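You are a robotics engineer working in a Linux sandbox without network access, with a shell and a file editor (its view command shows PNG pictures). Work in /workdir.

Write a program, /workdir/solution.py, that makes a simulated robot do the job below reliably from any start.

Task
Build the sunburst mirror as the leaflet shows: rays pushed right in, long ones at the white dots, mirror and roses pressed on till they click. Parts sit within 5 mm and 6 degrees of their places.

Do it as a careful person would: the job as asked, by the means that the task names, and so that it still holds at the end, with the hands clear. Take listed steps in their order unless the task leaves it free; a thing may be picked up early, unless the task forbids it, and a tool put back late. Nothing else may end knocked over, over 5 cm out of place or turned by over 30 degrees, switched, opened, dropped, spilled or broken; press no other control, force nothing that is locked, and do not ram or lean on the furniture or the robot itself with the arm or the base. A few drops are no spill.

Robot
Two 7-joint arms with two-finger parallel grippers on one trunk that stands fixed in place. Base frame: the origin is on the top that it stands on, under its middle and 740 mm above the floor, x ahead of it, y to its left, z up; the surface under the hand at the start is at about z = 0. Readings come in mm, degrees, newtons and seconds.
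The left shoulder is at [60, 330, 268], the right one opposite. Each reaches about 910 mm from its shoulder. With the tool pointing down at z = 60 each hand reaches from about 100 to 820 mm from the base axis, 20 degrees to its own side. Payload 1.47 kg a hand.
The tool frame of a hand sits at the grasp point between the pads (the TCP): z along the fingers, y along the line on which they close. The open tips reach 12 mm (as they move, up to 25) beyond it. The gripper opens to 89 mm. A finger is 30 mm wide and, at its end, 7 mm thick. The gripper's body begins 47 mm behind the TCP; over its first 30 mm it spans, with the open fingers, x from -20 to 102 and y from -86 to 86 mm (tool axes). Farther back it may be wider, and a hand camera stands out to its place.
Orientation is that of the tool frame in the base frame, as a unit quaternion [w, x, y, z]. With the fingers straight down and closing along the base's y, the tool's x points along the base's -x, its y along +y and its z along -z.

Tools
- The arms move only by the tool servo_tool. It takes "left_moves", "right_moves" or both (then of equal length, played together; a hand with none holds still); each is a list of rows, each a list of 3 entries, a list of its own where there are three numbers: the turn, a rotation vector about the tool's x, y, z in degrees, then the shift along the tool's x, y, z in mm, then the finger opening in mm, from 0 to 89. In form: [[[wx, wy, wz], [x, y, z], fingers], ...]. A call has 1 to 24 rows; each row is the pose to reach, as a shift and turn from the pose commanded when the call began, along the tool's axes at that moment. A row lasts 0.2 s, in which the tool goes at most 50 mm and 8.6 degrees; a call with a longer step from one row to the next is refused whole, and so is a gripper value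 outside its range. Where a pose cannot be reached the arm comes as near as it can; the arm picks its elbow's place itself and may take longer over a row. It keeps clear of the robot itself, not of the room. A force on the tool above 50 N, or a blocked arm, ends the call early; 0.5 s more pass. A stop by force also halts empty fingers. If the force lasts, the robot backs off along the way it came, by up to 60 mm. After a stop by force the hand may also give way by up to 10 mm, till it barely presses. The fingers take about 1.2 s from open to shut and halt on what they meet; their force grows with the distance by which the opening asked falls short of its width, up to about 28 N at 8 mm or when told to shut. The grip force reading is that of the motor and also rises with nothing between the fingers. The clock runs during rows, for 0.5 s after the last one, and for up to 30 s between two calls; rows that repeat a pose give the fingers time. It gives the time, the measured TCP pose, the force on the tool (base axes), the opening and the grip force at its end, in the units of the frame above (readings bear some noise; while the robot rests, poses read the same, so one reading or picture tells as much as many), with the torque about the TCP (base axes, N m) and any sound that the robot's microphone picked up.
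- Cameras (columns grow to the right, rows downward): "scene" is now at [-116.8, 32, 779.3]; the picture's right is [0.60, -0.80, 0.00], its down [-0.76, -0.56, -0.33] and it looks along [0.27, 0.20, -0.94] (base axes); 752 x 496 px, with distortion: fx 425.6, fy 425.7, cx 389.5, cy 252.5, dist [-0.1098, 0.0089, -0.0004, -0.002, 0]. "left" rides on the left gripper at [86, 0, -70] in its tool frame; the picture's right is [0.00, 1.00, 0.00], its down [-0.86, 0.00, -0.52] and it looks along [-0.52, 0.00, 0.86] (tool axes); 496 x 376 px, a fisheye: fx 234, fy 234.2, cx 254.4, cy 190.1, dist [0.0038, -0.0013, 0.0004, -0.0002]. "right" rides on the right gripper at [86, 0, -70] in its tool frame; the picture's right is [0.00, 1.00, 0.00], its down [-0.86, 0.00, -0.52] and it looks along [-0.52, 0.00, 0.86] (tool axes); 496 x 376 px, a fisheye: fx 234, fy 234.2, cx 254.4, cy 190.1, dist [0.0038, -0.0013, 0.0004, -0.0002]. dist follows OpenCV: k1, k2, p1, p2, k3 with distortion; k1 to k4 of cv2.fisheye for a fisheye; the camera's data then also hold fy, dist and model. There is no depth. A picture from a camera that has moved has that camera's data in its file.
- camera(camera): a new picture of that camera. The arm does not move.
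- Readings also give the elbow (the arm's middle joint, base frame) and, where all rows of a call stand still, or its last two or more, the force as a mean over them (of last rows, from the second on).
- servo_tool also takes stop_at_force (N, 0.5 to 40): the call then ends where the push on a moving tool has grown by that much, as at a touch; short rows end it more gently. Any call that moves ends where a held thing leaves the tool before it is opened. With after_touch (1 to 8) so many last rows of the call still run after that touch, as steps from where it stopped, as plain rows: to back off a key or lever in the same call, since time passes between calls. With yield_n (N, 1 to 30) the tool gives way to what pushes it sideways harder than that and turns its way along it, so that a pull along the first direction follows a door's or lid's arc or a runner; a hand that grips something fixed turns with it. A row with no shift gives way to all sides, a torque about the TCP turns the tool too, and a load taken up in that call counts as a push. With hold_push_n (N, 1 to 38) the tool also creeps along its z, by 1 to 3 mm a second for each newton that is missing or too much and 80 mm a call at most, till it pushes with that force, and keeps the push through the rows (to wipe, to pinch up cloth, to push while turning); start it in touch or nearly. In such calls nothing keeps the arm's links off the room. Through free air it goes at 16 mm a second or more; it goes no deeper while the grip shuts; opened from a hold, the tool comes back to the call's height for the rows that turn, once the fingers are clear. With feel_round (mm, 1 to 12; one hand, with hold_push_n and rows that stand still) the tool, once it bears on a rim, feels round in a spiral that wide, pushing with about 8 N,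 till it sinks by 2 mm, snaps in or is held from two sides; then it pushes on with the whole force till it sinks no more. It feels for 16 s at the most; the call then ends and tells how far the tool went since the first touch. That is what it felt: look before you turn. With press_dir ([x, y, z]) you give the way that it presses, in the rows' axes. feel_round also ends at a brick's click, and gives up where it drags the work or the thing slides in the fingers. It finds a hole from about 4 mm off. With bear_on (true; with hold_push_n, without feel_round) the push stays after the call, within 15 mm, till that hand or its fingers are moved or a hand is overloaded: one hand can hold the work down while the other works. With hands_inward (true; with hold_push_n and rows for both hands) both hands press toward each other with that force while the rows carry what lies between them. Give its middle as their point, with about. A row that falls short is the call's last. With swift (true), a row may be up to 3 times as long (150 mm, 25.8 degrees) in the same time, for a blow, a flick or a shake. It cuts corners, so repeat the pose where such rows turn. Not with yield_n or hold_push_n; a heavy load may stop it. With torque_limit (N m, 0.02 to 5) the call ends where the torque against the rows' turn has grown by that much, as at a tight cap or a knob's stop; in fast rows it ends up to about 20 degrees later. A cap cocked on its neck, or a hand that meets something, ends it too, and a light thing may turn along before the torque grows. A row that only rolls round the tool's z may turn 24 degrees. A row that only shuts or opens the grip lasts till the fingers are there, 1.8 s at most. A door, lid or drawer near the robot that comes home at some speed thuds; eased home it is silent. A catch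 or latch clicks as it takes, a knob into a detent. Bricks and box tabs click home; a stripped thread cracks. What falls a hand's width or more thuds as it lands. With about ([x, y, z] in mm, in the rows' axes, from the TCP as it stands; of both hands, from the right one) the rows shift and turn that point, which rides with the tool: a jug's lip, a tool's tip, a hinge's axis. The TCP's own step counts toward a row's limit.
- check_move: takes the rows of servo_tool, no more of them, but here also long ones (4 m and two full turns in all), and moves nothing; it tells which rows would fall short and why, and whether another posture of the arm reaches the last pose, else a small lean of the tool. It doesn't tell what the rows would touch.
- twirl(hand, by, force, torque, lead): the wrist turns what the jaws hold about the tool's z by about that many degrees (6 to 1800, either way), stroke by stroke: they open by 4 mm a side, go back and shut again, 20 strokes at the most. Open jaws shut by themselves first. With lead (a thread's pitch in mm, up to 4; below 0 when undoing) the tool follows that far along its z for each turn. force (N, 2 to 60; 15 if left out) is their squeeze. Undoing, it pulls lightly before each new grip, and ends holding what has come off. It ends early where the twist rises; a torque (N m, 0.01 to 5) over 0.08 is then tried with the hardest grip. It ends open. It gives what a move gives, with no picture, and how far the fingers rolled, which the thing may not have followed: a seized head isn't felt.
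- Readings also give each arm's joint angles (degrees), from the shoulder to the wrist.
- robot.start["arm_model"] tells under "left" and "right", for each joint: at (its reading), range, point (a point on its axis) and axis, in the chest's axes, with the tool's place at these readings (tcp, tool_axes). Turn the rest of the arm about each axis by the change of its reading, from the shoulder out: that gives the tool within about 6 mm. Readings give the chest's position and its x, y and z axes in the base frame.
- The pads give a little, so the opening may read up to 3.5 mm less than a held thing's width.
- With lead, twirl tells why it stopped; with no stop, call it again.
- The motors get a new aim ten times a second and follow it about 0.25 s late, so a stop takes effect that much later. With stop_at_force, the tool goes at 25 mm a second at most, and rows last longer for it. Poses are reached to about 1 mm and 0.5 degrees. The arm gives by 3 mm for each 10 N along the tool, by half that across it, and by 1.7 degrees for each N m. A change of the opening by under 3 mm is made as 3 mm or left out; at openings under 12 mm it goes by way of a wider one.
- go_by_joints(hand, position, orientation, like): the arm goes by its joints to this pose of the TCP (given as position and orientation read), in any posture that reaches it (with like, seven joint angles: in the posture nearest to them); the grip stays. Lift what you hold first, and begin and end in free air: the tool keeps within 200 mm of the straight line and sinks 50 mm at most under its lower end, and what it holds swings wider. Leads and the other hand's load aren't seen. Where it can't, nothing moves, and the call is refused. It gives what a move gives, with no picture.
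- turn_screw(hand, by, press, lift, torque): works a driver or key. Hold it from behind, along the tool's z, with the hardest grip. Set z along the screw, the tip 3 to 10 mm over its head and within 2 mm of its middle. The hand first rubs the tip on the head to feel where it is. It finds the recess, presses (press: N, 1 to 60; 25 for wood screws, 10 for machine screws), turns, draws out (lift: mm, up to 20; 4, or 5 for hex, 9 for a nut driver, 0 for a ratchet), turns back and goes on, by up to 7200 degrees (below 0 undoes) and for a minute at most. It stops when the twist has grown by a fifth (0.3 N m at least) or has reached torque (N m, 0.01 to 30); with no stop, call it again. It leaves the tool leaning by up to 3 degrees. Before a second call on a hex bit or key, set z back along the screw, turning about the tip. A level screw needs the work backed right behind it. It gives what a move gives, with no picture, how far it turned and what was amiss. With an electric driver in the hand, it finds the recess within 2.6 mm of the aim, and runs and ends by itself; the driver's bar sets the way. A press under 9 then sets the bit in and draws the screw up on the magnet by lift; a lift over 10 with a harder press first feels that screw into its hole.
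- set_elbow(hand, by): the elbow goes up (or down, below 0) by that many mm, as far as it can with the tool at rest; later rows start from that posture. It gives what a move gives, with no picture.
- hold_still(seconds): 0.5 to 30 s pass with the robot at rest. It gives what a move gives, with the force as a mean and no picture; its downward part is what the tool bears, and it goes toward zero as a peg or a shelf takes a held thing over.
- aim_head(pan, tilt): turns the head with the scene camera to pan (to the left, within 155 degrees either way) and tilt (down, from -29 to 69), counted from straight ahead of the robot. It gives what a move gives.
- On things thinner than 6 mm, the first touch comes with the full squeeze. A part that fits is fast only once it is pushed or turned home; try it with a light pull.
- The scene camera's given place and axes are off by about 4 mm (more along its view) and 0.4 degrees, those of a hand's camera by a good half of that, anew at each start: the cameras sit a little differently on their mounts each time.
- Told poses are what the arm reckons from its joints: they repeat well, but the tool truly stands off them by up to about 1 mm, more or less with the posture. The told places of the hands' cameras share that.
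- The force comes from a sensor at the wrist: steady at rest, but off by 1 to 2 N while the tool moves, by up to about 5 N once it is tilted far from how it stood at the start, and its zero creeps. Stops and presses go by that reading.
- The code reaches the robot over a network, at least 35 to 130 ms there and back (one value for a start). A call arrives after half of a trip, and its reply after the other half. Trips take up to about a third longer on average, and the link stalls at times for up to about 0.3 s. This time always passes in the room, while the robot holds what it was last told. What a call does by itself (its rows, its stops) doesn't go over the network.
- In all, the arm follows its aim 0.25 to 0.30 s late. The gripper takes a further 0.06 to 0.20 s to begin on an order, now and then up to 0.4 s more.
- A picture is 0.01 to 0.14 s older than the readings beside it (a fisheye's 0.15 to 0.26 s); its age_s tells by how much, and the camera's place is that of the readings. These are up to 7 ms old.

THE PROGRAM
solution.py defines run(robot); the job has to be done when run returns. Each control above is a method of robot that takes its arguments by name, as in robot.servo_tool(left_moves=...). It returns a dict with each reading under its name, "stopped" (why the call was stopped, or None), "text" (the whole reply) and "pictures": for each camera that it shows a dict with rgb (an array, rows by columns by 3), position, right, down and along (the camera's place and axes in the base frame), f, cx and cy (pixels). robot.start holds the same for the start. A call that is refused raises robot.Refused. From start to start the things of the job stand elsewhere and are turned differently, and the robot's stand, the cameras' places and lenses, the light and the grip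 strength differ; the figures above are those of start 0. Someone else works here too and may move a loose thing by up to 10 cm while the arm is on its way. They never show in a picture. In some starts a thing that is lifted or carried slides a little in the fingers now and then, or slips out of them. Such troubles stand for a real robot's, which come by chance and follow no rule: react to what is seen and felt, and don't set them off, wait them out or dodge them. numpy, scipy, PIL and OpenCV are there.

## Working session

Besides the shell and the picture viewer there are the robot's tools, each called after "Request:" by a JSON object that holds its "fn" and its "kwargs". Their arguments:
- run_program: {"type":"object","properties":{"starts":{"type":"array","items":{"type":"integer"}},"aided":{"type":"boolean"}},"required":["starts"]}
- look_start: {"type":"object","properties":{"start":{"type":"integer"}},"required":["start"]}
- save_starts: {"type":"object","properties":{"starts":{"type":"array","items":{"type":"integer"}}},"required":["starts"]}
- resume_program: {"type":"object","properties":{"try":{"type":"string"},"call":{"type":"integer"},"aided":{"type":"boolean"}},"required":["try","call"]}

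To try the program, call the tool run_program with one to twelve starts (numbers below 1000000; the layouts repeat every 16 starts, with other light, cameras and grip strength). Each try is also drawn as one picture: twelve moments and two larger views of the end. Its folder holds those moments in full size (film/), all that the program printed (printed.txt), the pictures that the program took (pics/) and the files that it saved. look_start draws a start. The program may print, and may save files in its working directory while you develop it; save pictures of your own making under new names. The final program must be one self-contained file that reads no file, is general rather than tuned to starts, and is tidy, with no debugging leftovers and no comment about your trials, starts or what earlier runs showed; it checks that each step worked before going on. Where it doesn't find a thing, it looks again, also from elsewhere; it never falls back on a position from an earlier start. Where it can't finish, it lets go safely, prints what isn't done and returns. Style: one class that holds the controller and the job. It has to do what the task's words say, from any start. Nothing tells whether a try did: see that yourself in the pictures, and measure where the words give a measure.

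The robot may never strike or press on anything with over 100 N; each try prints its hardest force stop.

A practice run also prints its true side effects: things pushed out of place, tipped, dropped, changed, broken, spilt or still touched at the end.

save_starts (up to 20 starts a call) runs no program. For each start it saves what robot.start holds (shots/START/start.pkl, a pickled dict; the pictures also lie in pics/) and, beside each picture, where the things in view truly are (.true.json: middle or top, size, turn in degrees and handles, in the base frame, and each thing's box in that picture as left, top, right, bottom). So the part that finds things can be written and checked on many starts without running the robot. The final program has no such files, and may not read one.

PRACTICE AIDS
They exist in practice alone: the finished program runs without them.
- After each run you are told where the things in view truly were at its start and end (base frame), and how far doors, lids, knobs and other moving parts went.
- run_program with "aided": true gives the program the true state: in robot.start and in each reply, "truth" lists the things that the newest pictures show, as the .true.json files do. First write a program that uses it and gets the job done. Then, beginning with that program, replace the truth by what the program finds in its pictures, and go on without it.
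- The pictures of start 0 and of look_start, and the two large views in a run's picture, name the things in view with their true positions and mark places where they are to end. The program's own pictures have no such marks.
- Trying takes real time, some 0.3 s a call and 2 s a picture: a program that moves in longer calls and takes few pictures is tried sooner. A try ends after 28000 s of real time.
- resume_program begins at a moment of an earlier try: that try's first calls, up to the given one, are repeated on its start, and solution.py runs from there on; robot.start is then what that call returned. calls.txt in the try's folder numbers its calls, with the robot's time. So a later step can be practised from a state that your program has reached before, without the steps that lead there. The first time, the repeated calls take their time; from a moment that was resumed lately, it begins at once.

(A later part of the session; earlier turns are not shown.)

```bash
cd /workdir && ls && diff -r src_030 src | head -400
```

```text
dev
lst.py
pics
runs
shots
solution.py
src
src_016
src_017
src_018
src_021
src_022
src_023
src_025
src_026
src_027
src_030
src_034
start0
diff -r src_030/00_head.py src/00_head.py
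33c33
<                     rails=(25.0, 81.0), colour="white", glare=1.4, width=8.0, opening=26, closing=0),
---
>                     rails=(25.0, 81.0), colour="white", glare=1.2, width=8.0, opening=26, closing=0),
36,40c36,41
<     "hub": Record(radius=HUB_RADIUS, height=PEG_TOP, waist=24.5, grip_z=46.5, ground=21.5, width=10.0, opening=36, closing=0),
<     "mirror": Record(radius=29.0, height=11.0, waist=6.0, grip_z=25.0, ground=1.0, width=57.6, opening=72, closing=0,
<                      pressing=44, hardest=38),
<     "rose": Record(radius=16.5, height=29.0, waist=20.0, grip_z=27.0, ground=1.0, width=31.5, opening=48, closing=28,
<                    pressing=0, hardest=17),
---
>     "hub": Record(radius=HUB_RADIUS, height=PEG_TOP, waist=24.5, grip_z=46.5, ground=21.5,
>                   width=10.0, opening=36, closing=0),
>     "mirror": Record(radius=29.0, height=11.0, waist=6.0, grip_z=25.0, ground=1.0,
>                      width=57.6, opening=72, closing=0, pressing=44, hardest=38),
>     "rose": Record(radius=16.5, height=29.0, waist=20.0, grip_z=27.0, ground=1.0,
>                    width=31.5, opening=48, closing=28, pressing=0, hardest=17),
80c81
< GOOD_FIT, WORST_FIT = 2.5, 3.2  # a ray is pushed till it is off its place by less than the first, and again from the second
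---
> GOOD_FIT, WORST_FIT = 2.1, 3.3  # how far a ray may be off its place: as a rule, and after many pushes
diff -r src_030/10_geometry.py src/10_geometry.py
167c167,168
<     return Record(link=rows[:, 0].astype(int), centre=rows[:, 1:4] * np.where(rows[:, :1] < 6, [1, JOINT_SIGN[hand][0], 1], 1),
---
>     mirrored = np.where(rows[:, :1] < 6, [1, JOINT_SIGN[hand][0], 1], 1)
>     return Record(link=rows[:, 0].astype(int), centre=rows[:, 1:4] * mirrored,
239,240c240,243
<     spans = (0, ray.rod, ROD_RADIUS), (ray.head_at, ray.head_at + LANE, ray.head_radius + 1), (ray.grip_at, ray.grip_at + LANE, 21)
<     return [((seat.at + start * seat.axis)[:2], (seat.at + end * seat.axis)[:2], radius, 0) for start, end, radius in spans]
---
>     spans = [(0, ray.rod, ROD_RADIUS), (ray.head_at, ray.head_at + LANE, ray.head_radius + 1),
>              (ray.grip_at, ray.grip_at + LANE, 21)]
>     return [((seat.at + start * seat.axis)[:2], (seat.at + end * seat.axis)[:2], radius, 0)
>             for start, end, radius in spans]
268,269c271,273
<     return min([(np.maximum(segment_distance(centres[:, :2], start, end) - radius, centres[:, 2] - top) - balls[:, 3]).min()
<                 for start, end, radius, top in slabs if segment_distance(position[:2], start, end) < radius + 90], default=50)
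---
>     gaps = [np.maximum(segment_distance(centres[:, :2], start, end) - radius, centres[:, 2] - top) - balls[:, 3]
>             for start, end, radius, top in slabs if segment_distance(position[:2], start, end) < radius + 90]
>     return np.min(gaps) if gaps else 50
diff -r src_030/20_vision.py src/20_vision.py
28c28
<         dist=np.array(picture["dist"], float), rgb=picture["rgb"], light=light,
---
>         dist=np.array(picture["dist"], float), light=light,
101c101,102
< def bare_at(table, points):
---
> def read_map(table, values, points):
>     """What a map on the table's grid holds at these points."""
103c104
<     return ndimage.map_coordinates(table.bare, np.moveaxis(cells, -1, 0), order=1)
---
>     return ndimage.map_coordinates(values, np.moveaxis(cells, -1, 0), order=1)
117c118
<             score = -2 * (bare_at(table, feet[:, None, None] + probes).mean(2) * np.sign(gaps)).mean(1)
---
>             score = -2 * (read_map(table, table.bare, feet[:, None, None] + probes).mean(2) * np.sign(gaps)).mean(1)
164c165,166
<     grid = level_grid(at_height(scene.table.centre, z), np.abs(turn(2, scene.table.yaw)[:2, :2]) @ scene.table.half + 60, 2.0)
---
>     half = np.abs(turn(2, scene.table.yaw)[:2, :2]) @ scene.table.half
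>     grid = level_grid(at_height(scene.table.centre, z), half + 60, 2.0)
176c178,179
<     return Record(kind=kind, at=at, score=score * (1 if view.fisheye else 0.4), weight=score / norm(at - view.eye) ** 2, **more)
---
>     return Record(kind=kind, at=at, score=score * (1 if view.fisheye else 0.4),
>                   weight=score / norm(at - view.eye) ** 2, **more)
525c528
<                     key=lambda moved: bare_at(table, moved).mean())
---
>                     key=lambda moved: read_map(table, table.bare, moved).mean())
543c546,547
<         return (0, 0) if sample(view, view.gold, seat.at + 9 * UP + 26.5 * heading(np.arange(360))).mean() > 0.25 else None
---
>         rim = sample(view, view.gold, seat.at + 9 * UP + 26.5 * heading(np.arange(360)))
>         return (0, 0) if rim.mean() > 0.25 else None
diff -r src_030/30_class.py src/30_class.py
25c25
<         self.places = [Record(kind=kind, angle=angle, filled=False, home=False, gap=0.0)
---
>         self.places = [Record(kind=kind, angle=angle, filled=False, home=False, gap=0.0, pushes=0)
123,124c123,125
<         room = np.min([slab_distance(slabs + tall, grid), leaflet_distance(self.scene.leaflet, grid), self.to_wall(grid)], 0)
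<         return lambda points: ndimage.map_coordinates(room, np.moveaxis((points - grid[0, 0])[..., :2] / 4, -1, 0), order=1)
---
>         room = np.min([slab_distance(slabs + tall, grid), leaflet_distance(self.scene.leaflet, grid),
>                        self.to_wall(grid)], 0)
>         return lambda points: read_map(self.scene.table, room, points)
163c164,165
<             good &= (norm(forward_kinematics(hand, joints)[0][:, -1] - point) < 1) & (np.abs(joints - before).max(1) < 45)
---
>             good &= norm(forward_kinematics(hand, joints)[0][:, -1] - point) < 1
>             good &= np.abs(joints - before).max(1) < 45
344c346,347
<             self.loose += self.search(views, kind, sum(place.kind == kind and not place.filled for place in self.places))
---
>             wanted = sum(place.kind == kind and not place.filled for place in self.places)
>             self.loose += self.search(views, kind, wanted)
367c370,371
<             self.scene.tall = find_tall_things([*views, *filter(None, closer)], self.scene.table, self.scene.leaflet, self.slabs())
---
>             views = [*views, *filter(None, closer)]
>             self.scene.tall = find_tall_things(views, self.scene.table, self.scene.leaflet, self.slabs())
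393,394c397,399
<         for yaw, height, aside in ((-135, 170, 0.0), (-45, 260, 0.3), (45, 170, 0.0), (135, 260, -0.3), (135, 170, 0.3)):
<             view = self.view_from_above(self.hub.at + HUB_TOP * UP, height, [hand], yaw_of(self.hub.at - SHOULDER[hand]) + yaw, (-0.4, aside, 0.92))
---
>         outward = yaw_of(self.hub.at - SHOULDER[hand])
>         for yaw, height, aside in ((-135, 170, 0), (-45, 260, 0.3), (45, 170, 0), (135, 260, -0.3), (135, 170, 0.3)):
>             view = self.view_from_above(self.hub.at + HUB_TOP * UP, height, [hand], outward + yaw, (-0.4, aside, 0.92))
478c483,484
<         things = [(at[:2], at[:2], radius, 0) for at, radius in posts] + [(np.array([-75, 0]), np.array([60, 0]), 30, 0)]
---
>         things = [(at[:2], at[:2], radius, 0) for at, radius in posts]
>         things.append((np.array([-75, 0]), np.array([60, 0]), 30, 0))  # the foot of the head's mast
621a628
>         """Shifts what is known of a rack and of the rays in it."""
642c649
<         """The move of a rack that gives the best site, with a plan for it; None unless that site costs less than most."""
---
>         """The rack move that gives the best site, with a plan for it; None unless that site costs less than most."""
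733,734c740,741
<         return self.plan_reach(held.hand, [position, position + 76 * UP], axes, arm_balls(held.hand, opening, held.balls),
<                                wrist_side(self.joints(held.hand)))
---
>         return self.plan_reach(held.hand, [position, position + 76 * UP], axes,
>                                arm_balls(held.hand, opening, held.balls), wrist_side(self.joints(held.hand)))
736a744
>         """Lowers the held part to this pose till it touches, and lets go."""
862a871
>         """Brings the hub to a pose and looks how it has come to stand."""
943a953,956
>             if place.kind == "short":  # it may wedge unless it has settled in the hole by itself
>                 self.set_fingers(hand, 18)
>                 self.set_fingers(hand, 0)
>                 self.feel(hand, self.aim[hand])
969a983,985
>         if not self.grips(plan.hand):
>             raise RuntimeError("the fingers missed a ray in the hub")
>         place.pushes += 1
1025c1041,1042
<         if not (self.sits_well(view) and (self.insert_ray if place.kind in RAYS else self.press_on)(place, goal.hand, axes)):
---
>         put_in = self.insert_ray if place.kind in RAYS else self.press_on
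>         if not (self.sits_well(view) and put_in(place, goal.hand, axes)):
1103c1120,1123
<         return True, np.hypot(max(fit[0], 0), fit[1]) < (WORST_FIT if place.home else GOOD_FIT), fit[0]
---
>         gap, aside = fit
>         can_wait = place.home and len(self.fitted()) < len(self.places)
>         limit = min(GOOD_FIT + 0.2 * place.pushes + (1.0 if can_wait else 0), WORST_FIT)
>         return True, np.hypot(max(gap, 0), aside) < limit, gap
1175c1195
<             except (RuntimeError, self.robot.Refused) as trouble:
---
>             except (RuntimeError, ValueError, self.robot.Refused) as trouble:
1189,1190c1209,1211
<             for hand in sorted(HANDS, key=lambda hand: self.position(hand)[2]):
<                 self.travel(hand, PARKED)
---
>             if self.scene:
>                 for hand in sorted(HANDS, key=lambda hand: self.position(hand)[2]):
>                     self.travel(hand, PARKED)
```

```bash
cd /workdir && wc -l src/* && grep -n "    def " src/30_class.py
```

```text
    86 src/00_head.py
   348 src/10_geometry.py
   554 src/20_vision.py
  1219 src/30_class.py
  2207 total
6:    def __init__(self, robot):
31:    def drive(self, hand, aim, control, /, **arguments):
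45:    def position(self, hand):
48:    def axes(self, hand):
51:    def joints(self, hand):
54:    def width(self, hand):
57:    def force(self, hand):
60:    def grips(self, hand):
63:    def move(self, hand, *points, axes=None, pace=25.0, rest=0, **options):
76:    def feel(self, hand, point):
81:    def set_fingers(self, hand, opening):
86:    def look(self, camera):
92:    def seated(self, place, hub=None):
101:    def fitted(self):
104:    def fixed_slabs(self):
110:    def slabs(self, without=None):
119:    def free_room(self, slabs):
127:    def to_wall(self, points):
130:    def clearances(self, hand, joints, balls, other_joints=PARKED):
149:    def plan_reach(self, hand, path, axes, balls, side=None, turned=0.0):
175:    def plan_grasp(self, hand, part, style, slabs, hub=None):
200:    def plan_grasps(self, part, slabs, hands=HANDS, hub=None, plain=True):
214:    def plan_route(self, hand, goal, direct):
220:        def spare(joints, ceiling):
236:            def clear(joints):
241:            def steady(joints):
251:    def swing(self, hand, goal, splits=5):
271:    def travel(self, hand, goal):
287:    def view_from_above(self, target, height, hands, yaw, sight):
309:    def survey(self):
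326:    def explore(self):
353:    def measure_racks(self):
364:    def note_tall_things(self, views):
373:    def search(self, views, kind, count):
385:    def is_fitted(self, view, seen, place):
394:    def calibrate(self, hand):
411:    def see_hub(self, view, may_lean=False):
420:    def see_part(self, view, part):
435:    def measure(self, view, guess):
444:    def rack_offset(self, ray):
451:    def is_racked(self, part):
457:    def align_rack(self, ray):
464:    def snap_to_racks(self):
470:    def resting_heights(self, ray):
480:    def to_tall_things(self, points):
488:    def awkwardness(self, hand, points):
494:    def working_ground(self):
504:    def star_room(self, at, yaw):
506:        def spare(slabs):
518:    def guess_sites(self, at, yaw, least):
529:    def likely_sites(self):
540:    def choose_site(self):
554:    def plan_steps(self, site):
571:    def plan_step(self, index, hub, spare):
579:    def open_lane(self, site, index, present):
599:    def needed_shift(self, place):
609:    def relay_cost(self, hand, kind):
614:    def settle_site(self):
627:    def note_rack_move(self, move):
635:    def after(self, move):
648:    def plan_rack_move(self, most):
666:    def plan_rail_grip(self, move):
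680:    def reach_down(self, hand, position, axes):
687:    def grasp(self, part, plan):
708:    def take(self, part, plan):
720:    def let_go(self, hand):
726:    def rise(self, hand):
730:    def plan_laying(self, laid, turned):
743:    def lay(self, laid, plan):
755:    def laying_poses(self, part, slabs, cost_at):
774:    def lay_aside(self, goals=None):
780:            def cost_at(spots):
796:    def pass_on(self, part, goals=None):
806:    def fetch(self, parts, goals):
808:        def direct(part):
811:        def indirect_cost(part):
830:    def move_rack(self, move):
845:    def carry_hub(self, goal):
854:    def slide_hub(self, goal):
870:    def set_hub(self, goal):
882:    def held_point(self):
886:    def touch_down(self, expected, free):
896:    def line_up(self, mouth, seat, free):
909:    def insert_ray(self, place, hand, axes):
929:    def advance(self, place, hand, gap):
934:    def square_up(self, hand, seat):
946:    def slide_in(self, place, hand, free):
966:    def push_in(self, place):
995:    def out_of_reach(self, place):
1000:    def press(self, hand, home, hardest):
1015:    def press_on(self, place, hand, axes):
1027:    def fit(self, place):
1046:    def sits_well(self, view):
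1061:    def press_home(self, place):
1075:    def check(self, places):
1082:    def inspect(self, places):
1113:    def judge(self, place, view):
1127:    def free_hands(self):
1141:    def strays(self):
1147:    def work(self):
1168:    def work_toward(self, place):
1181:    def stage(self):
1184:    def build(self):
1205:    def finish(self):
```

```bash
cd /workdir && sed -n 1,100p src/30_class.py && sed -n 405,445p src/30_class.py
```

```text
class SunburstBuilder:
    """The controller and the job. A step that doesn't work raises RuntimeError and is tried anew."""

    def __init__(self, robot):
        self.robot = robot
        self.state = dict(robot.start)
        self.random = np.random.default_rng(1)
        self.opening = dict.fromkeys(HANDS, 89.0)
        self.aim = {hand: self.position(hand) for hand in HANDS}
        self.mounts = {}
        self.uncalibrated = list(HANDS)
        self.stages_begun = [STAGES[0]]
        self.scene = None
        self.hub = None
        self.site = None
        self.rack_tries = 3
        self.slack = 30.0
        self.last_goal = None
        self.shunned = []
        self.loose = []
        self.held = None
        self.clicked = False
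        self.places = [Record(kind=kind, angle=angle, filled=False, home=False, gap=0.0, pushes=0)
                       for kind, angles in (("long", range(0, 360, 60)), ("short", range(30, 360, 60)),
                                            ("mirror", [0]), ("rose", range(0, 360, 120))) for angle in angles]

    # ------------------------------------------------------------ readings and plain moves

    def drive(self, hand, aim, control, /, **arguments):
        """Runs a control that takes a tool to aim and keeps its readings. Tells whether it ended at a touch."""
        self.state = getattr(self.robot, control)(**arguments)
        stopped, short = bool(self.state["stopped"]), "out of reach" in self.state["text"]
        self.aim[hand] = self.position(hand) if stopped or short else aim
        heard = [line for line in self.state["text"].splitlines() if line.startswith("heard")]
        self.clicked |= any("snap" in line or "click" in line for line in heard)
        if self.held and not self.grips(self.held.hand):
            kind, self.held = self.held.part.kind, None
            raise RuntimeError(f"a part ({kind}) slipped out of the fingers")
        if stopped and "stop_at_force" not in arguments or short and norm(self.position(hand) - aim) > 3:
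            raise RuntimeError(f"the {hand} arm did not get there")
        return stopped

    def position(self, hand):
        return np.array(self.state[f"{hand}_position"], float)

    def axes(self, hand):
        return Rotation.from_quat(np.roll(self.state[f"{hand}_orientation"], -1)).as_matrix()

    def joints(self, hand):
        return np.array(self.state[f"{hand}_joint angles"], float)

    def width(self, hand):
        return self.state[f"{hand}_grip_width"]

    def force(self, hand):
        return np.array(self.state.get(f"{hand}_mean force", self.state[f"{hand}_ft_force"]), float)

    def grips(self, hand):
        return self.width(hand) > max(self.opening[hand] + 1.4, 3)

    def move(self, hand, *points, axes=None, pace=25.0, rest=0, **options):
        """Takes the tool straight through these points, at most pace mm a row, and rests for some rows."""
        start, start_axes = self.aim[hand], self.axes(hand)
        twist = Rotation.from_matrix(start_axes.T @ (start_axes if axes is None else axes)).as_rotvec(degrees=True)
        legs = list(zip([start, *points], points))
        pace = max(pace, sum(norm(end - begin) for begin, end in legs) / (24 - rest - len(legs)))
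        least = norm(twist) / 8 / len(legs)
        track = [point for begin, end in legs
                 for point in np.linspace(begin, end, int(max(norm(end - begin) / pace, least)) + 2)[1:]]
        rows = [[(twist * (i + 1) / len(track)).tolist(), ((point - start) @ start_axes).tolist(), self.opening[hand]]
                for i, point in enumerate(track)]
        return self.drive(hand, points[-1], "servo_tool", **{f"{hand}_moves": rows + rows[-1:] * rest}, **options)

    def feel(self, hand, point):
        """Takes the tool gently to a point close by and gives the force on it at rest."""
        self.move(hand, point, pace=3, rest=3)
        return self.force(hand)

    def set_fingers(self, hand, opening):
        if opening != self.opening[hand]:
            self.opening[hand] = float(opening)
            self.move(hand, self.aim[hand])

    def look(self, camera):
        view = read_picture(self.robot.camera(camera=camera)["pictures"][camera])
        return remount(view, self.mounts.get(camera, np.zeros(6)))

    # ------------------------------------------------------------ what stands where

    def seated(self, place, hub=None):
        """The part that belongs at this place of the hub, as it sits there."""
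        hub = hub or self.hub
        way = heading(hub.yaw + place.angle)
        if place.kind in RAYS:
            return Record(kind=place.kind, at=hub.at + HOLE_BOTTOM * way + HOLE_Z * UP, axis=way, way_in=LANE)
        return Record(kind=place.kind, at=hub.at + PEG_RING * way * (place.kind == "rose") + HUB_TOP * UP,
                      yaw=hub.yaw + place.angle, axis=UP)

                hubs.append(hub)
        self.uncalibrated.remove(hand)
        if len(views) >= 3:
            self.mounts[hand] = fit_mount(views, hubs)
            self.see_hub(remount(views[-1], self.mounts[hand]))

    def see_hub(self, view, may_lean=False):
        """Takes the hub's exact place from a view, and tells how far its rim has moved."""
        hub = may_lean and measure_lean(view, self.hub) or measure_hub(view, self.scene, self.hub)
        if not hub:
            raise RuntimeError("the hub is not where it was")
        moved = norm(hub.at - self.hub.at) + abs(np.radians(hub.yaw - self.hub.yaw)) * HUB_RADIUS
        self.hub.at, self.hub.yaw, self.hub.lean = hub.at, hub.yaw, lean_of(hub)
        return moved

    def see_part(self, view, part):
        """Takes a loose part's exact place from a view, and tells how far it has moved."""
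        if part is self.hub:
            return self.see_hub(view, may_lean=not self.fitted())
        for guess in [*spot(view, self.scene, part.kind), part]:
            near = norm((middle_of(guess) - middle_of(part))[:2]) < (20 if self.is_racked(part) else 32)
            seen = near and self.measure(view, guess)
            if seen:
                before = Record(**vars(part))
                vars(part).update(vars(seen))
                if self.is_racked(part):
                    self.align_rack(part)
                return norm(part_balls(part) - part_balls(before)).max()
        raise RuntimeError(f"a part ({part.kind}) is not where it was")

    def measure(self, view, guess):
        """The exact pose of a loose part that is roughly known, or None."""
        if guess.kind in RAYS:
            return measure_ray(view, guess, self.resting_heights(guess))
        if guess.kind == "rose":
            return measure_rose(view, guess.at)
        at = measure_mirror(view, guess.at)
        return None if at is None else Record(at=at)

    def rack_offset(self, ray):
        """The level shift that would bring a ray into the nearest notches of its rack."""
```

```bash
cd /workdir && sed -n 675,1219p src/30_class.py
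```

```text
                                             arm_balls(hand, RAIL_WIDTH + 18), turned=move.turned))
        return min(filter(None, plans), key=lambda plan: plan.cost, default=None)

    # ------------------------------------------------------------ taking and putting down

    def reach_down(self, hand, position, axes):
        """Lowers the open fingers to a grasp, feeling for anything in their way."""
        self.move(hand, position + 12 * UP - 20 * axes[:, 2], axes=axes, pace=15)
        if self.move(hand, position + 12 * UP, position + 2 * UP, pace=5, stop_at_force=6):
            raise RuntimeError("the fingers met something on their way down")
        self.move(hand, position, axes=axes)

    def grasp(self, part, plan):
        """Looks at a loose part from just above and grips it. Gives False if the plan has gone stale."""
        hand, shape = plan.hand, KIT[part.kind]
        self.set_fingers(hand, max(shape.opening, 44))
        self.travel(hand, plan.joints)
        if self.see_part(self.look(hand), part) > 9 or not grasp_pose(part, plan.style):
            return False
        position, axes = grasp_pose(part, plan.style)
        self.opening[hand] = shape.opening
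        self.reach_down(hand, position, axes)
        self.set_fingers(hand, shape.closing)
        if not self.grips(hand) or abs(self.width(hand) - shape.width) > 2.5 + 0.06 * shape.width:
            raise RuntimeError(f"the fingers missed a part ({part.kind})")
        position, axes = self.position(hand), self.axes(hand)
        balls = part_balls(part)
        balls[:, :3] = (balls[:, :3] - position) @ axes
        self.held = Record(hand=hand, part=part, style=plan.style, balls=balls, axes=axes,
                           at=(part.at - position) @ axes * (1, 0, 1))
        self.loose = [other for other in self.loose if other is not part]
        return True

    def take(self, part, plan):
        """Grips a loose part and lifts it. Gives False if the plan has gone stale."""
        if self.grasp(part, plan):
            lifted = self.position(plan.hand) + 12 * UP
            self.move(plan.hand, lifted, lifted - 62 * self.held.axes[:, 2], pace=16)
            self.held.axes, part.lean = lean_of(part).T @ self.held.axes, np.eye(3)
            if has_fallen(part):
                righted = self.held.axes @ turn(1, plan.style.righting)
                self.held.at += ROUND["rose"].waist * (self.held.axes[2] - righted[2])
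                self.held.axes, part.axis = righted, UP
        return bool(self.held)

    def let_go(self, hand):
        """Opens the fingers just clear of what they hold and lifts them away."""
        self.held = None
        self.set_fingers(hand, min(max(self.width(hand), 8) + 10, 89))
        self.rise(hand)

    def rise(self, hand):
        position = self.position(hand) - 12 * self.axes(hand)[:, 2]
        self.move(hand, position, at_height(position, max(position[2], SAFE_Z + 50)), pace=18)

    def plan_laying(self, laid, turned):
        """A plan to lay the held part down like this, turned so far about the vertical since it was taken."""
        held = self.held
        axes = turn(2, turned) @ held.axes
        if laid.kind in RAYS:
            axes = grasp_pose(laid, Record(spin=held.style.spin, pitch=0, roll=0, slide=0))[1]
            axes = axes @ turn(0, held.style.roll) @ turn(1, held.style.pitch)
        position, opening = laid.at - axes @ held.at, KIT[laid.kind].width + 10
        fingers = finger_balls(opening - 10)
        position = position + max(0.5, 1.5 - (position[2] + fingers[:, :3] @ axes[2] - fingers[:, 3]).min()) * UP
        return self.plan_reach(held.hand, [position, position + 76 * UP], axes,
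                               arm_balls(held.hand, opening, held.balls), wrist_side(self.joints(held.hand)))

    def lay(self, laid, plan):
        """Lowers the held part to this pose till it touches, and lets go."""
        part = self.held.part
        self.travel(plan.hand, plan.joints)
        self.move(plan.hand, plan.path[0] + 30 * UP, axes=plan.axes)
        if not self.move(plan.hand, plan.path[0] + 2 * UP, pace=5, stop_at_force=5):
            self.move(plan.hand, plan.path[0], axes=plan.axes)
        vars(part).update(vars(laid))
        if part is not self.hub:
            self.loose.append(part)
        self.let_go(plan.hand)

    def laying_poses(self, part, slabs, cost_at):
        """Poses for a part on free spots off the star's ground, each with its turn and cost, the cheapest first."""
        room = self.free_room(slabs + ([] if part is self.hub else self.working_ground()))
        spots = self.scene.table.grid[::4, ::4].reshape(-1, 3)
        spots = spots[(room(spots) > 28) & (table_inset(self.scene.table, spots) > 50)]
        turns = self.random.uniform(-180, 180, len(spots))
        balls = part_balls(part)
        points = spots[:, None] + (balls[:, :3] - middle_of(part)) @ turn(2, turns).transpose(0, 2, 1)
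        spare = (np.minimum(room(points), table_inset(self.scene.table, points) - 10) - balls[:, 3]).min(1)
        cost = 60 * np.exp(-spare / 15) + cost_at(spots)
        for i in [i for i in np.argsort(cost) if spare[i] > 12][:80]:
            if part.kind in RAYS:
                ray = RAYS[part.kind]
                axis = heading(yaw_of(part.axis) + turns[i]) + (ray.head_radius - ROD_RADIUS) / ray.head_at * UP
                tip = at_height(spots[i] - axis * ray.length / 2, ROD_RADIUS)
                yield Record(kind=part.kind, at=tip, axis=axis / norm(axis)), turns[i], cost[i]
            else:
                yield Record(kind=part.kind, at=spots[i], yaw=part.yaw + turns[i], axis=UP), turns[i], cost[i]

    def lay_aside(self, goals=None):
        """Lays the held part where it can be taken to suit one of the goals, or else anywhere close by."""
        part, giver = self.held.part, self.held.hand
        taker = cheapest(goals).hand if goals else min(HANDS, key=lambda hand: self.awkwardness(hand, self.site.at))
        slabs = self.slabs(without=part)
        for hand, aims, per_mm in ((taker, goals, 0.01), (giver, None, 0.2)):
            def cost_at(spots):
                return (self.awkwardness(giver, spots) + self.awkwardness(hand, spots)
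                        + 0.01 * norm(spots - self.site.at) + per_mm * norm(spots - self.position(giver)))

            options = []
            for laid, turned, cost in self.laying_poses(part, slabs, cost_at):
                plan = self.plan_laying(laid, turned)
                retake = plan and cheapest(self.plan_grasps(laid, slabs, [hand]), aims)
                if retake and not wrist_side(retake.joints):
                    options.append((cost + plan.cost + retake.cost, laid, plan))
                if len(options) == 6:
                    break
            if options:
                return self.lay(*min(options, key=lambda option: option[0])[1:])
        raise RuntimeError(f"there is no spot to lay a part ({part.kind}) down")

    def pass_on(self, part, goals=None):
        """Takes a part in whatever way it can be had and lays it where it can be taken well."""
        for _ in range(4):
            plan = cheapest(self.plan_grasps(part, self.slabs(without=part), plain=False))
            if not plan:
                break
            if self.take(part, plan):
                return self.lay_aside(goals)
        raise RuntimeError(f"a part ({part.kind}) is out of reach")

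    def fetch(self, parts, goals):
        """Gets one of these parts into a hand in a way that suits one of the goal plans, which it returns."""
        def direct(part):
            return cheapest(self.plan_grasps(part, self.slabs(without=part), {hand for hand, _ in goals}), goals)

        def indirect_cost(part):
            plan = cheapest(self.plan_grasps(part, self.slabs(without=part), plain=False))
            return plan.cost + DETOUR + cheapest(goals).cost if plan else np.inf

        part = min(parts, key=lambda part: getattr(direct(part), "cost", None) or indirect_cost(part))
        passed = False
        for _ in range(6):
            plan = direct(part)
            if not plan or not passed and plan.cost > indirect_cost(part):
                self.pass_on(part, goals)
                passed = True
            elif self.take(part, plan):
                goal = plan.goal
                reach = self.plan_reach(goal.hand, goal.path, goal.axes, goal.balls, wrist_side(self.joints(goal.hand)))
                if reach:
                    return Record(**vars(reach), style=goal.style)
                self.lay_aside(goals)
        raise RuntimeError(f"a part ({part.kind}) could not be taken")

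    def move_rack(self, move):
        """Grips a rack by the end of a rail and drags it slowly, with its rays in it."""
        plan, hand = move.plan, move.plan.hand
        self.rack_tries -= 1
        self.set_fingers(hand, RAIL_WIDTH + 18)
        self.travel(hand, plan.joints)
        self.reach_down(hand, plan.path[1], plan.axes)
        self.set_fingers(hand, 0)
        if abs(self.width(hand) - RAIL_WIDTH) > 4:
            raise RuntimeError("the fingers missed a rack")
        self.rack_tries = 0
        self.move(hand, *np.linspace(plan.path[1], plan.path[0], 23)[1:], axes=turn(2, move.turned) @ plan.axes)
        self.note_rack_move(move)
        self.let_go(hand)

    def carry_hub(self, goal):
        """Carries the bare hub to a pose. Any of its dots may come to point along that pose's yaw."""
        self.fetch([self.hub], self.plan_grasps(goal, self.fixed_slabs()))
        poses = [Record(kind="hub", at=goal.at, yaw=yaw) for yaw in goal.yaw + np.arange(0, 360, 60)]
        plans = [self.plan_laying(laid, laid.yaw - self.hub.yaw) for laid in poses]
        if not any(plans):
            raise RuntimeError("the hub's site is out of reach")
        self.lay(poses[0], min(filter(None, plans), key=lambda plan: plan.cost))

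    def slide_hub(self, goal):
        """Lifts the hub by its peg till its rays hang free, and shifts it so slowly that they stay in."""
        plan = cheapest(self.plan_grasps(self.hub, self.fixed_slabs()))
        if not plan:
            raise RuntimeError("the hub is out of reach")
        if not self.grasp(self.hub, plan):
            return
        hand, turned = plan.hand, turn(2, wrap(goal.yaw - self.hub.yaw, 60))
        lifted = self.aim[hand] + DROOP * UP
        self.move(hand, lifted, pace=2)
        track = np.linspace(lifted, lifted + goal.at - self.hub.at, 21)[1:]
        self.move(hand, *track, axes=turned @ self.axes(hand))
        self.move(hand, self.aim[hand] - DROOP * UP, pace=2)
        self.hub.at, self.hub.yaw = goal.at, self.hub.yaw + yaw_of(turned[:, 0])
        self.let_go(hand)

    def set_hub(self, goal):
        """Brings the hub to a pose and looks how it has come to stand."""
        if self.fitted() or hub_shift(self.hub, goal) < 30:
            self.slide_hub(goal)
        else:
            self.carry_hub(goal)
        self.check([place for place in self.places if place.filled or place.kind == "mirror"])
        if len(self.loose + self.fitted()) < len(self.places):  # the hub may have covered a part
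            self.explore()

    # ------------------------------------------------------------ fitting

    def held_point(self):
        """Where the readings put the tip of the held ray, or the foot of another held part."""
        return self.position(self.held.hand) + self.axes(self.held.hand) @ self.held.at

    def touch_down(self, expected, free):
        """Lowers the held ray till its tip touches, and tells how far above the expected point that is."""
        hand = self.held.hand
        aim = self.aim[hand] + expected - self.held_point()
        for height in np.arange(2.5, -5, -0.9):
            push = (self.feel(hand, aim + height * UP) - free)[2]
            if push > 0.6:
                return (self.held_point() - expected)[2] + GRIP_GIVE * push
        return -np.inf

    def line_up(self, mouth, seat, free):
        """Brings the held ray's tip exactly to this point, with its head off the table."""
        hand = self.held.hand
        for _ in range(4):
            miss, axes = mouth - self.held_point(), self.axes(hand)
            if (self.force(hand) - free)[2] > 1:
                raised = Rotation.from_rotvec(1.5 * np.cross(seat.axis, UP), degrees=True).as_matrix() @ axes
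                self.move(hand, self.aim[hand] + (axes - raised) @ self.held.at, axes=raised, rest=3)
            elif norm(np.cross(miss, seat.axis)) > 0.8:
                self.feel(hand, self.aim[hand] + 0.8 * miss)
            else:
                break

    def insert_ray(self, place, hand, axes):
        """Feels for the hub's top with the held ray's tip, which gives the hole's height, and pushes the ray in."""
        seat, tip = self.seated(place), axes @ self.held.at
        on_top = at_height(seat.at + (HOLE_DEPTH - 7) * seat.axis, HUB_TOP + ROD_RADIUS)
        self.move(hand, on_top - tip + 55 * UP, on_top - tip + 10 * UP, axes=axes, pace=16, rest=4)
        free = self.force(hand)
        error = self.touch_down(on_top, free)
        if abs(error) > 3.5:
            return False
        mouth, raised = seat.at + LANE * seat.axis + error * UP, self.aim[hand] + 5 * UP
        over_mouth = at_height(mouth - tip, raised[2])
        self.move(hand, raised, raised, over_mouth, over_mouth, over_mouth, mouth - tip, pace=6, rest=3)
        self.line_up(mouth, seat, free)
        place.filled, place.gap, self.held = True, LANE, None
        if self.width(hand) > FLATS:
            self.advance(place, hand, HOLE_DEPTH - FUNNEL_DEPTH / 2)
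            self.square_up(hand, seat)
        self.slide_in(place, hand, free)
        return True

    def advance(self, place, hand, gap):
        """Slides the gripped ray along its hole till it stands out by this much."""
        self.move(hand, self.aim[hand] + (gap - place.gap) * self.seated(place).axis, pace=1.5, rest=3)
        place.gap = gap

    def square_up(self, hand, seat):
        """Rolls a gripped ray that has its tip in the hub, a little at a time, till its flats face the fingers."""
        position, axes = self.aim[hand], self.axes(hand)
        for _ in range(3):
            if self.width(hand) < FLATS:
                break
            for opening, roll in ((18, -8), (0, 8), (18, 0)):
                rolled = Rotation.from_rotvec(roll * seat.axis, degrees=True).as_matrix()
                self.set_fingers(hand, opening)
                self.move(hand, seat.at + rolled @ (position - seat.at), axes=rolled @ axes)
            self.set_fingers(hand, 0)

    def slide_in(self, place, hand, free):
        """Slides a gripped ray to the bottom of its hole. It bears down a little, or the hub would slide along."""
        depth = HOLE_DEPTH - place.gap
        if depth < FUNNEL_DEPTH:
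            if depth > 0:
                self.feel(hand, self.aim[hand] + FUNNEL_SLOPE * (FUNNEL_DEPTH - depth) * UP)
            self.advance(place, hand, HOLE_DEPTH - FUNNEL_DEPTH)
            if place.kind == "short":  # it may wedge unless it has settled in the hole by itself
                self.set_fingers(hand, 18)
                self.set_fingers(hand, 0)
                self.feel(hand, self.aim[hand])
        for _ in range(5):
            load = (self.force(hand) - free)[2]
            if 0.4 < load < 2.8:
                break
            self.feel(hand, self.aim[hand] + np.clip(0.45 * (load - 1.4), -1, 1) * UP)
        self.advance(place, hand, -OVERSHOOT)
        self.let_go(hand)
        self.check([place])

    def push_in(self, place):
        """Grips a ray that sits askew or not right in and slides it home; one that is barely in is drawn out."""
        ray = self.seated(place)
        ray.way_in = place.gap if place.gap < HOLE_DEPTH - 5 else LANE
        slabs = [slab for slab in self.slabs(without=self.hub) if slab_distance(outline(ray), slab[1]) > 0]
        plan = cheapest(self.plan_grasps(ray, slabs, hub=self.hub))
        if not plan:
            raise self.out_of_reach(place)
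        self.set_fingers(plan.hand, RAYS[place.kind].opening)
        self.travel(plan.hand, plan.joints)
        if self.see_hub(self.look(plan.hand)) > 12:
            raise RuntimeError("the hub has moved")
        ray = self.seated(place)
        position, axes = grasp_pose(ray, plan.style)
        self.reach_down(plan.hand, position + place.gap * ray.axis, axes)
        free = self.feel(plan.hand, self.aim[plan.hand])
        self.set_fingers(plan.hand, 0)
        if not self.grips(plan.hand):
            raise RuntimeError("the fingers missed a ray in the hub")
        place.pushes += 1
        if place.gap < HOLE_DEPTH - 5:
            self.square_up(plan.hand, ray)
            self.slide_in(place, plan.hand, free)
        else:
            self.advance(place, plan.hand, LANE + 2)
            self.let_go(plan.hand)
            place.filled, ray.at = False, ray.at + place.gap * ray.axis
            self.loose.append(ray)

    def out_of_reach(self, place):
        """The trouble to raise when a place can't be reached. From then on the hub is kept closer to its site."""
        self.slack = 4.0
        return RuntimeError(f"the place for a part ({place.kind}) is out of reach")

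    def press(self, hand, home, hardest):
        """Presses down till a click, and eases off. Tells how far above the height home the tool came to rest.

        Only the last few mm take the hardest force. The tool gives way sideways, so that the hub stays put.
        """
        free, lag = self.force(hand), self.aim[hand] - self.position(hand)
        force, self.clicked = np.zeros(3), False
        for _ in range(45):
            short = self.position(hand)[2] - home
            if self.clicked or short < -5 or force[2] > (hardest if short < 5 else 6):
                break
            force = self.feel(hand, self.aim[hand] + at_height(ARM_GIVE * force * (force[2] > 1.5), -2.0)) - free
        self.feel(hand, self.position(hand) + lag)
        return short

    def press_on(self, place, hand, axes):
        """Sets the held mirror or rose on its peg and presses it down."""
        home = self.seated(place).at - axes @ self.held.at
        self.move(hand, home + 55 * UP, home + 15 * UP, axes=axes, pace=14)
        self.feel(hand, self.aim[hand] + self.seated(place).at + 12 * UP - self.held_point())
        short = self.press(hand, home[2], 30)
        place.home, place.filled = self.clicked, self.clicked or short < 5
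        if place.filled:
            self.let_go(hand)
            self.check([place])
        return place.filled

    def fit(self, place):
        """Fetches a part for this place of the hub and fits it, or lays it down if it sits badly in the fingers."""
        parts = [part for part in self.loose if part.kind == place.kind]
        if not parts:
            raise RuntimeError(f"a part ({place.kind}) was not found")
        goals = self.plan_grasps(self.seated(place), self.slabs(without=self.hub), hub=self.hub)
        if not goals:
            raise self.out_of_reach(place)
        goal = self.fetch(parts, goals)
        self.travel(goal.hand, goal.joints)
        view = self.look(goal.hand)
        if self.see_hub(view) > 12:
            raise RuntimeError("the hub has moved")
        axes = grasp_pose(self.seated(place), goal.style)[1]
        put_in = self.insert_ray if place.kind in RAYS else self.press_on
        if not (self.sits_well(view) and put_in(place, goal.hand, axes)):
            self.rise(goal.hand)
            self.lay_aside(goals)

    def sits_well(self, view):
        """Notes how far the held part has slid in the fingers, and tells whether it can be fitted so."""
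        held, axes = self.held, self.axes(self.held.hand)
        if held.part.kind in ROUND:
            seen = (measure_socket if held.part.kind == "rose" else measure_mirror)(view, self.held_point())
            slid = 0 if seen is None else (seen - self.held_point()) @ axes[:, 0]
            held.at[0] += 0.7 * slid
            return abs(slid) < 5
        along = held.part.axis @ held.axes * (1, 0, 1)
        ray = Record(kind=held.part.kind, at=self.position(held.hand) + axes @ held.at, axis=axes @ along)
        slid = head_shift(view, ray) if held.style.spin else tip_shift(view, ray)
        if slid is not None:
            held.at += slid * along
        return slid is not None and abs(slid) < 12

    def press_home(self, place):
        """Presses from above on a mirror or rose that sits on its peg but hasn't clicked."""
        part, shape = self.seated(place), ROUND[place.kind]
        plan = cheapest(self.plan_grasps(part, []))
        if not plan:
            raise self.out_of_reach(place)
        hand, top = plan.hand, part.at + (shape.height + FINGER_TIP) * UP
        self.set_fingers(hand, shape.pressing)
        self.travel(hand, plan.joints)
        self.move(hand, top + 12 * UP, axes=plan.axes, pace=14, rest=4)
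        place.home = self.press(hand, top[2], shape.hardest) < 1 or self.clicked
        self.rise(hand)
        self.check([place])

    def check(self, places):
        """Inspects these places, and makes sure that no part has left the hub."""
        count = len(self.fitted())
        self.inspect(places)
        if len(self.fitted()) != count:
            raise RuntimeError("the hub doesn't hold what it should")

    def inspect(self, places):
        """Looks from above at these places, and at all filled ones if the hub has moved: what sits there, and how?

        What is seen in passing counts only if it is as expected; otherwise that place gets a look of its own.
        """
        places, seen = list(places), []
        while places:
            first = places[0]
            yaw, out = self.hub.yaw + first.angle, {"long": 70, "short": 50}.get(first.kind, 0)
            view = self.view_from_above(self.hub.at + out * heading(yaw), 300, tuple(self.mounts) or HANDS, yaw,
                                        (-0.3 if first.kind == "long" else -0.2, 0, 0.96))
            if not view:
                raise RuntimeError("the hub can't be looked at")
            if self.see_hub(view) > 4:
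                places += [place for place in self.places if place.filled]
            roses = [place for place in self.places if place.kind == "rose"]
            if not any(place.filled for place in roses):
                for place, angle in zip(roses, peg_angles(view, self.hub)):
                    place.angle = angle
            for place in self.places:
                seat = self.seated(place)
                far_end = seat.at + RAYS[place.kind].length * seat.axis if place.kind in RAYS else seat.at
                if place is first or place not in seen and in_clear_view(view, far_end):
                    filled, home, gap = self.judge(place, view)
                    if place is first or (filled, home) == (place.filled, place.home):
                        place.filled, place.home, place.gap = filled, home, gap
                        seen.append(place)
                    else:
                        places.append(place)
            places = [place for place in places if place not in seen]

    def judge(self, place, view):
        """Whether a place is filled, whether its part is home, and its gap. A mirror or rose must have clicked."""
        fit = place.kind in self.stages_begun and measure_fit(view, self.seated(place))
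        if not fit:
            return False, False, 0.0
        if place.kind in ROUND:
            return True, place.home, 0.0
        gap, aside = fit
        can_wait = place.home and len(self.fitted()) < len(self.places)
        limit = min(GOOD_FIT + 0.2 * place.pushes + (1.0 if can_wait else 0), WORST_FIT)
        return True, np.hypot(max(gap, 0), aside) < limit, gap

    # ------------------------------------------------------------ the job

    def free_hands(self):
        """Brings both hands up, with whatever they hold laid down."""
        for hand in HANDS:
            if self.held and self.held.hand == hand:
                self.rise(hand)
                try:
                    self.lay_aside()
                except RuntimeError:
                    if self.held:
                        self.move(hand, at_height(self.position(hand), FINGER_TIP), pace=5, stop_at_force=5)
                    self.let_go(hand)
            elif self.position(hand)[2] < SAFE_Z + 25:
                self.let_go(hand)

    def strays(self):
        """The loose parts that lie in the way of the work."""
        ground = self.working_ground()
        return [part for part, balls in zip(self.loose, map(part_balls, self.loose))
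                if (slab_distance(ground, balls[:, :3]) - balls[:, 3]).min() < 5]

    def work(self):
        """Does the next step of the job. Gives False when none is left."""
        stage = self.stage()
        near = [hand for hand in self.uncalibrated if norm((self.hub.at - SHOULDER[hand])[:2]) < 620]
        begun = [place for place in self.places if place.kind == stage and place.filled and not place.home]
        if near and (not self.site or hub_shift(self.hub, self.site) < 100):
            self.calibrate(near[0])
        elif not self.site:
            self.settle_site()
        elif begun:
            (self.push_in if stage in RAYS else self.press_home)(max(begun, key=lambda place: place.gap))
        elif stage not in self.stages_begun:
            self.check([place for place in self.places if place.filled])
            self.stages_begun.append(self.stage())
        elif stage in STAGES:
            order = [step.place for step in self.site.steps] + self.places
            self.work_toward(next(place for place in order if place.kind == stage and not place.filled))
        else:
            return False
        return True

    def work_toward(self, place):
        """Clears the ground, sets the hub or fills the place, whichever is due. The mirror covers the hub's handle."""
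        if not self.fitted():
            self.hub.yaw = self.site.yaw + wrap(self.hub.yaw - self.site.yaw, 60)
        if any(part.kind in ROUND for part in self.fitted()):
            self.fit(place)
        elif self.strays():
            self.pass_on(self.strays()[0])
        elif self.needed_shift(place):
            self.set_hub(self.needed_shift(place))
        else:
            self.fit(place)

    def stage(self):
        return next((place.kind for place in self.places if not place.home), "done")

    def build(self):
        """Works till the job is done or stops getting on; after any trouble the table is surveyed anew."""
        troubled, troubles, most_home, patience = True, 0, 0, PATIENCE
        for _ in range(MOST_STEPS):
            try:
                if troubled:
                    self.free_hands()
                    self.explore()
                    troubled = False
                if not self.work():
                    break
            except (RuntimeError, ValueError, self.robot.Refused) as trouble:
                print(f"Looking again: {trouble}.")
                self.shunned += [self.last_goal] if self.last_goal else []
                troubled, troubles = True, troubles + 1
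            home = sum(place.home for place in self.places)
            most_home, patience = max(home, most_home), PATIENCE if home > most_home else patience - 1
            if not patience or troubles > MOST_TROUBLES:
                break
        self.finish()

    def finish(self):
        """Lets go, takes the hands away and says what is left undone."""
        try:
            self.free_hands()
            if self.scene:
                for hand in sorted(HANDS, key=lambda hand: self.position(hand)[2]):
                    self.travel(hand, PARKED)
        except (RuntimeError, self.robot.Refused) as trouble:
            print(f"The arms are not parked: {trouble}.")
        undone = [f"{place.kind} at {place.angle} degrees" for place in self.places if not place.home]
        print(f"Not fitted: {', '.join(undone)}." if undone else "The sunburst mirror is built.")


def run(robot):
    SunburstBuilder(robot).build()
```

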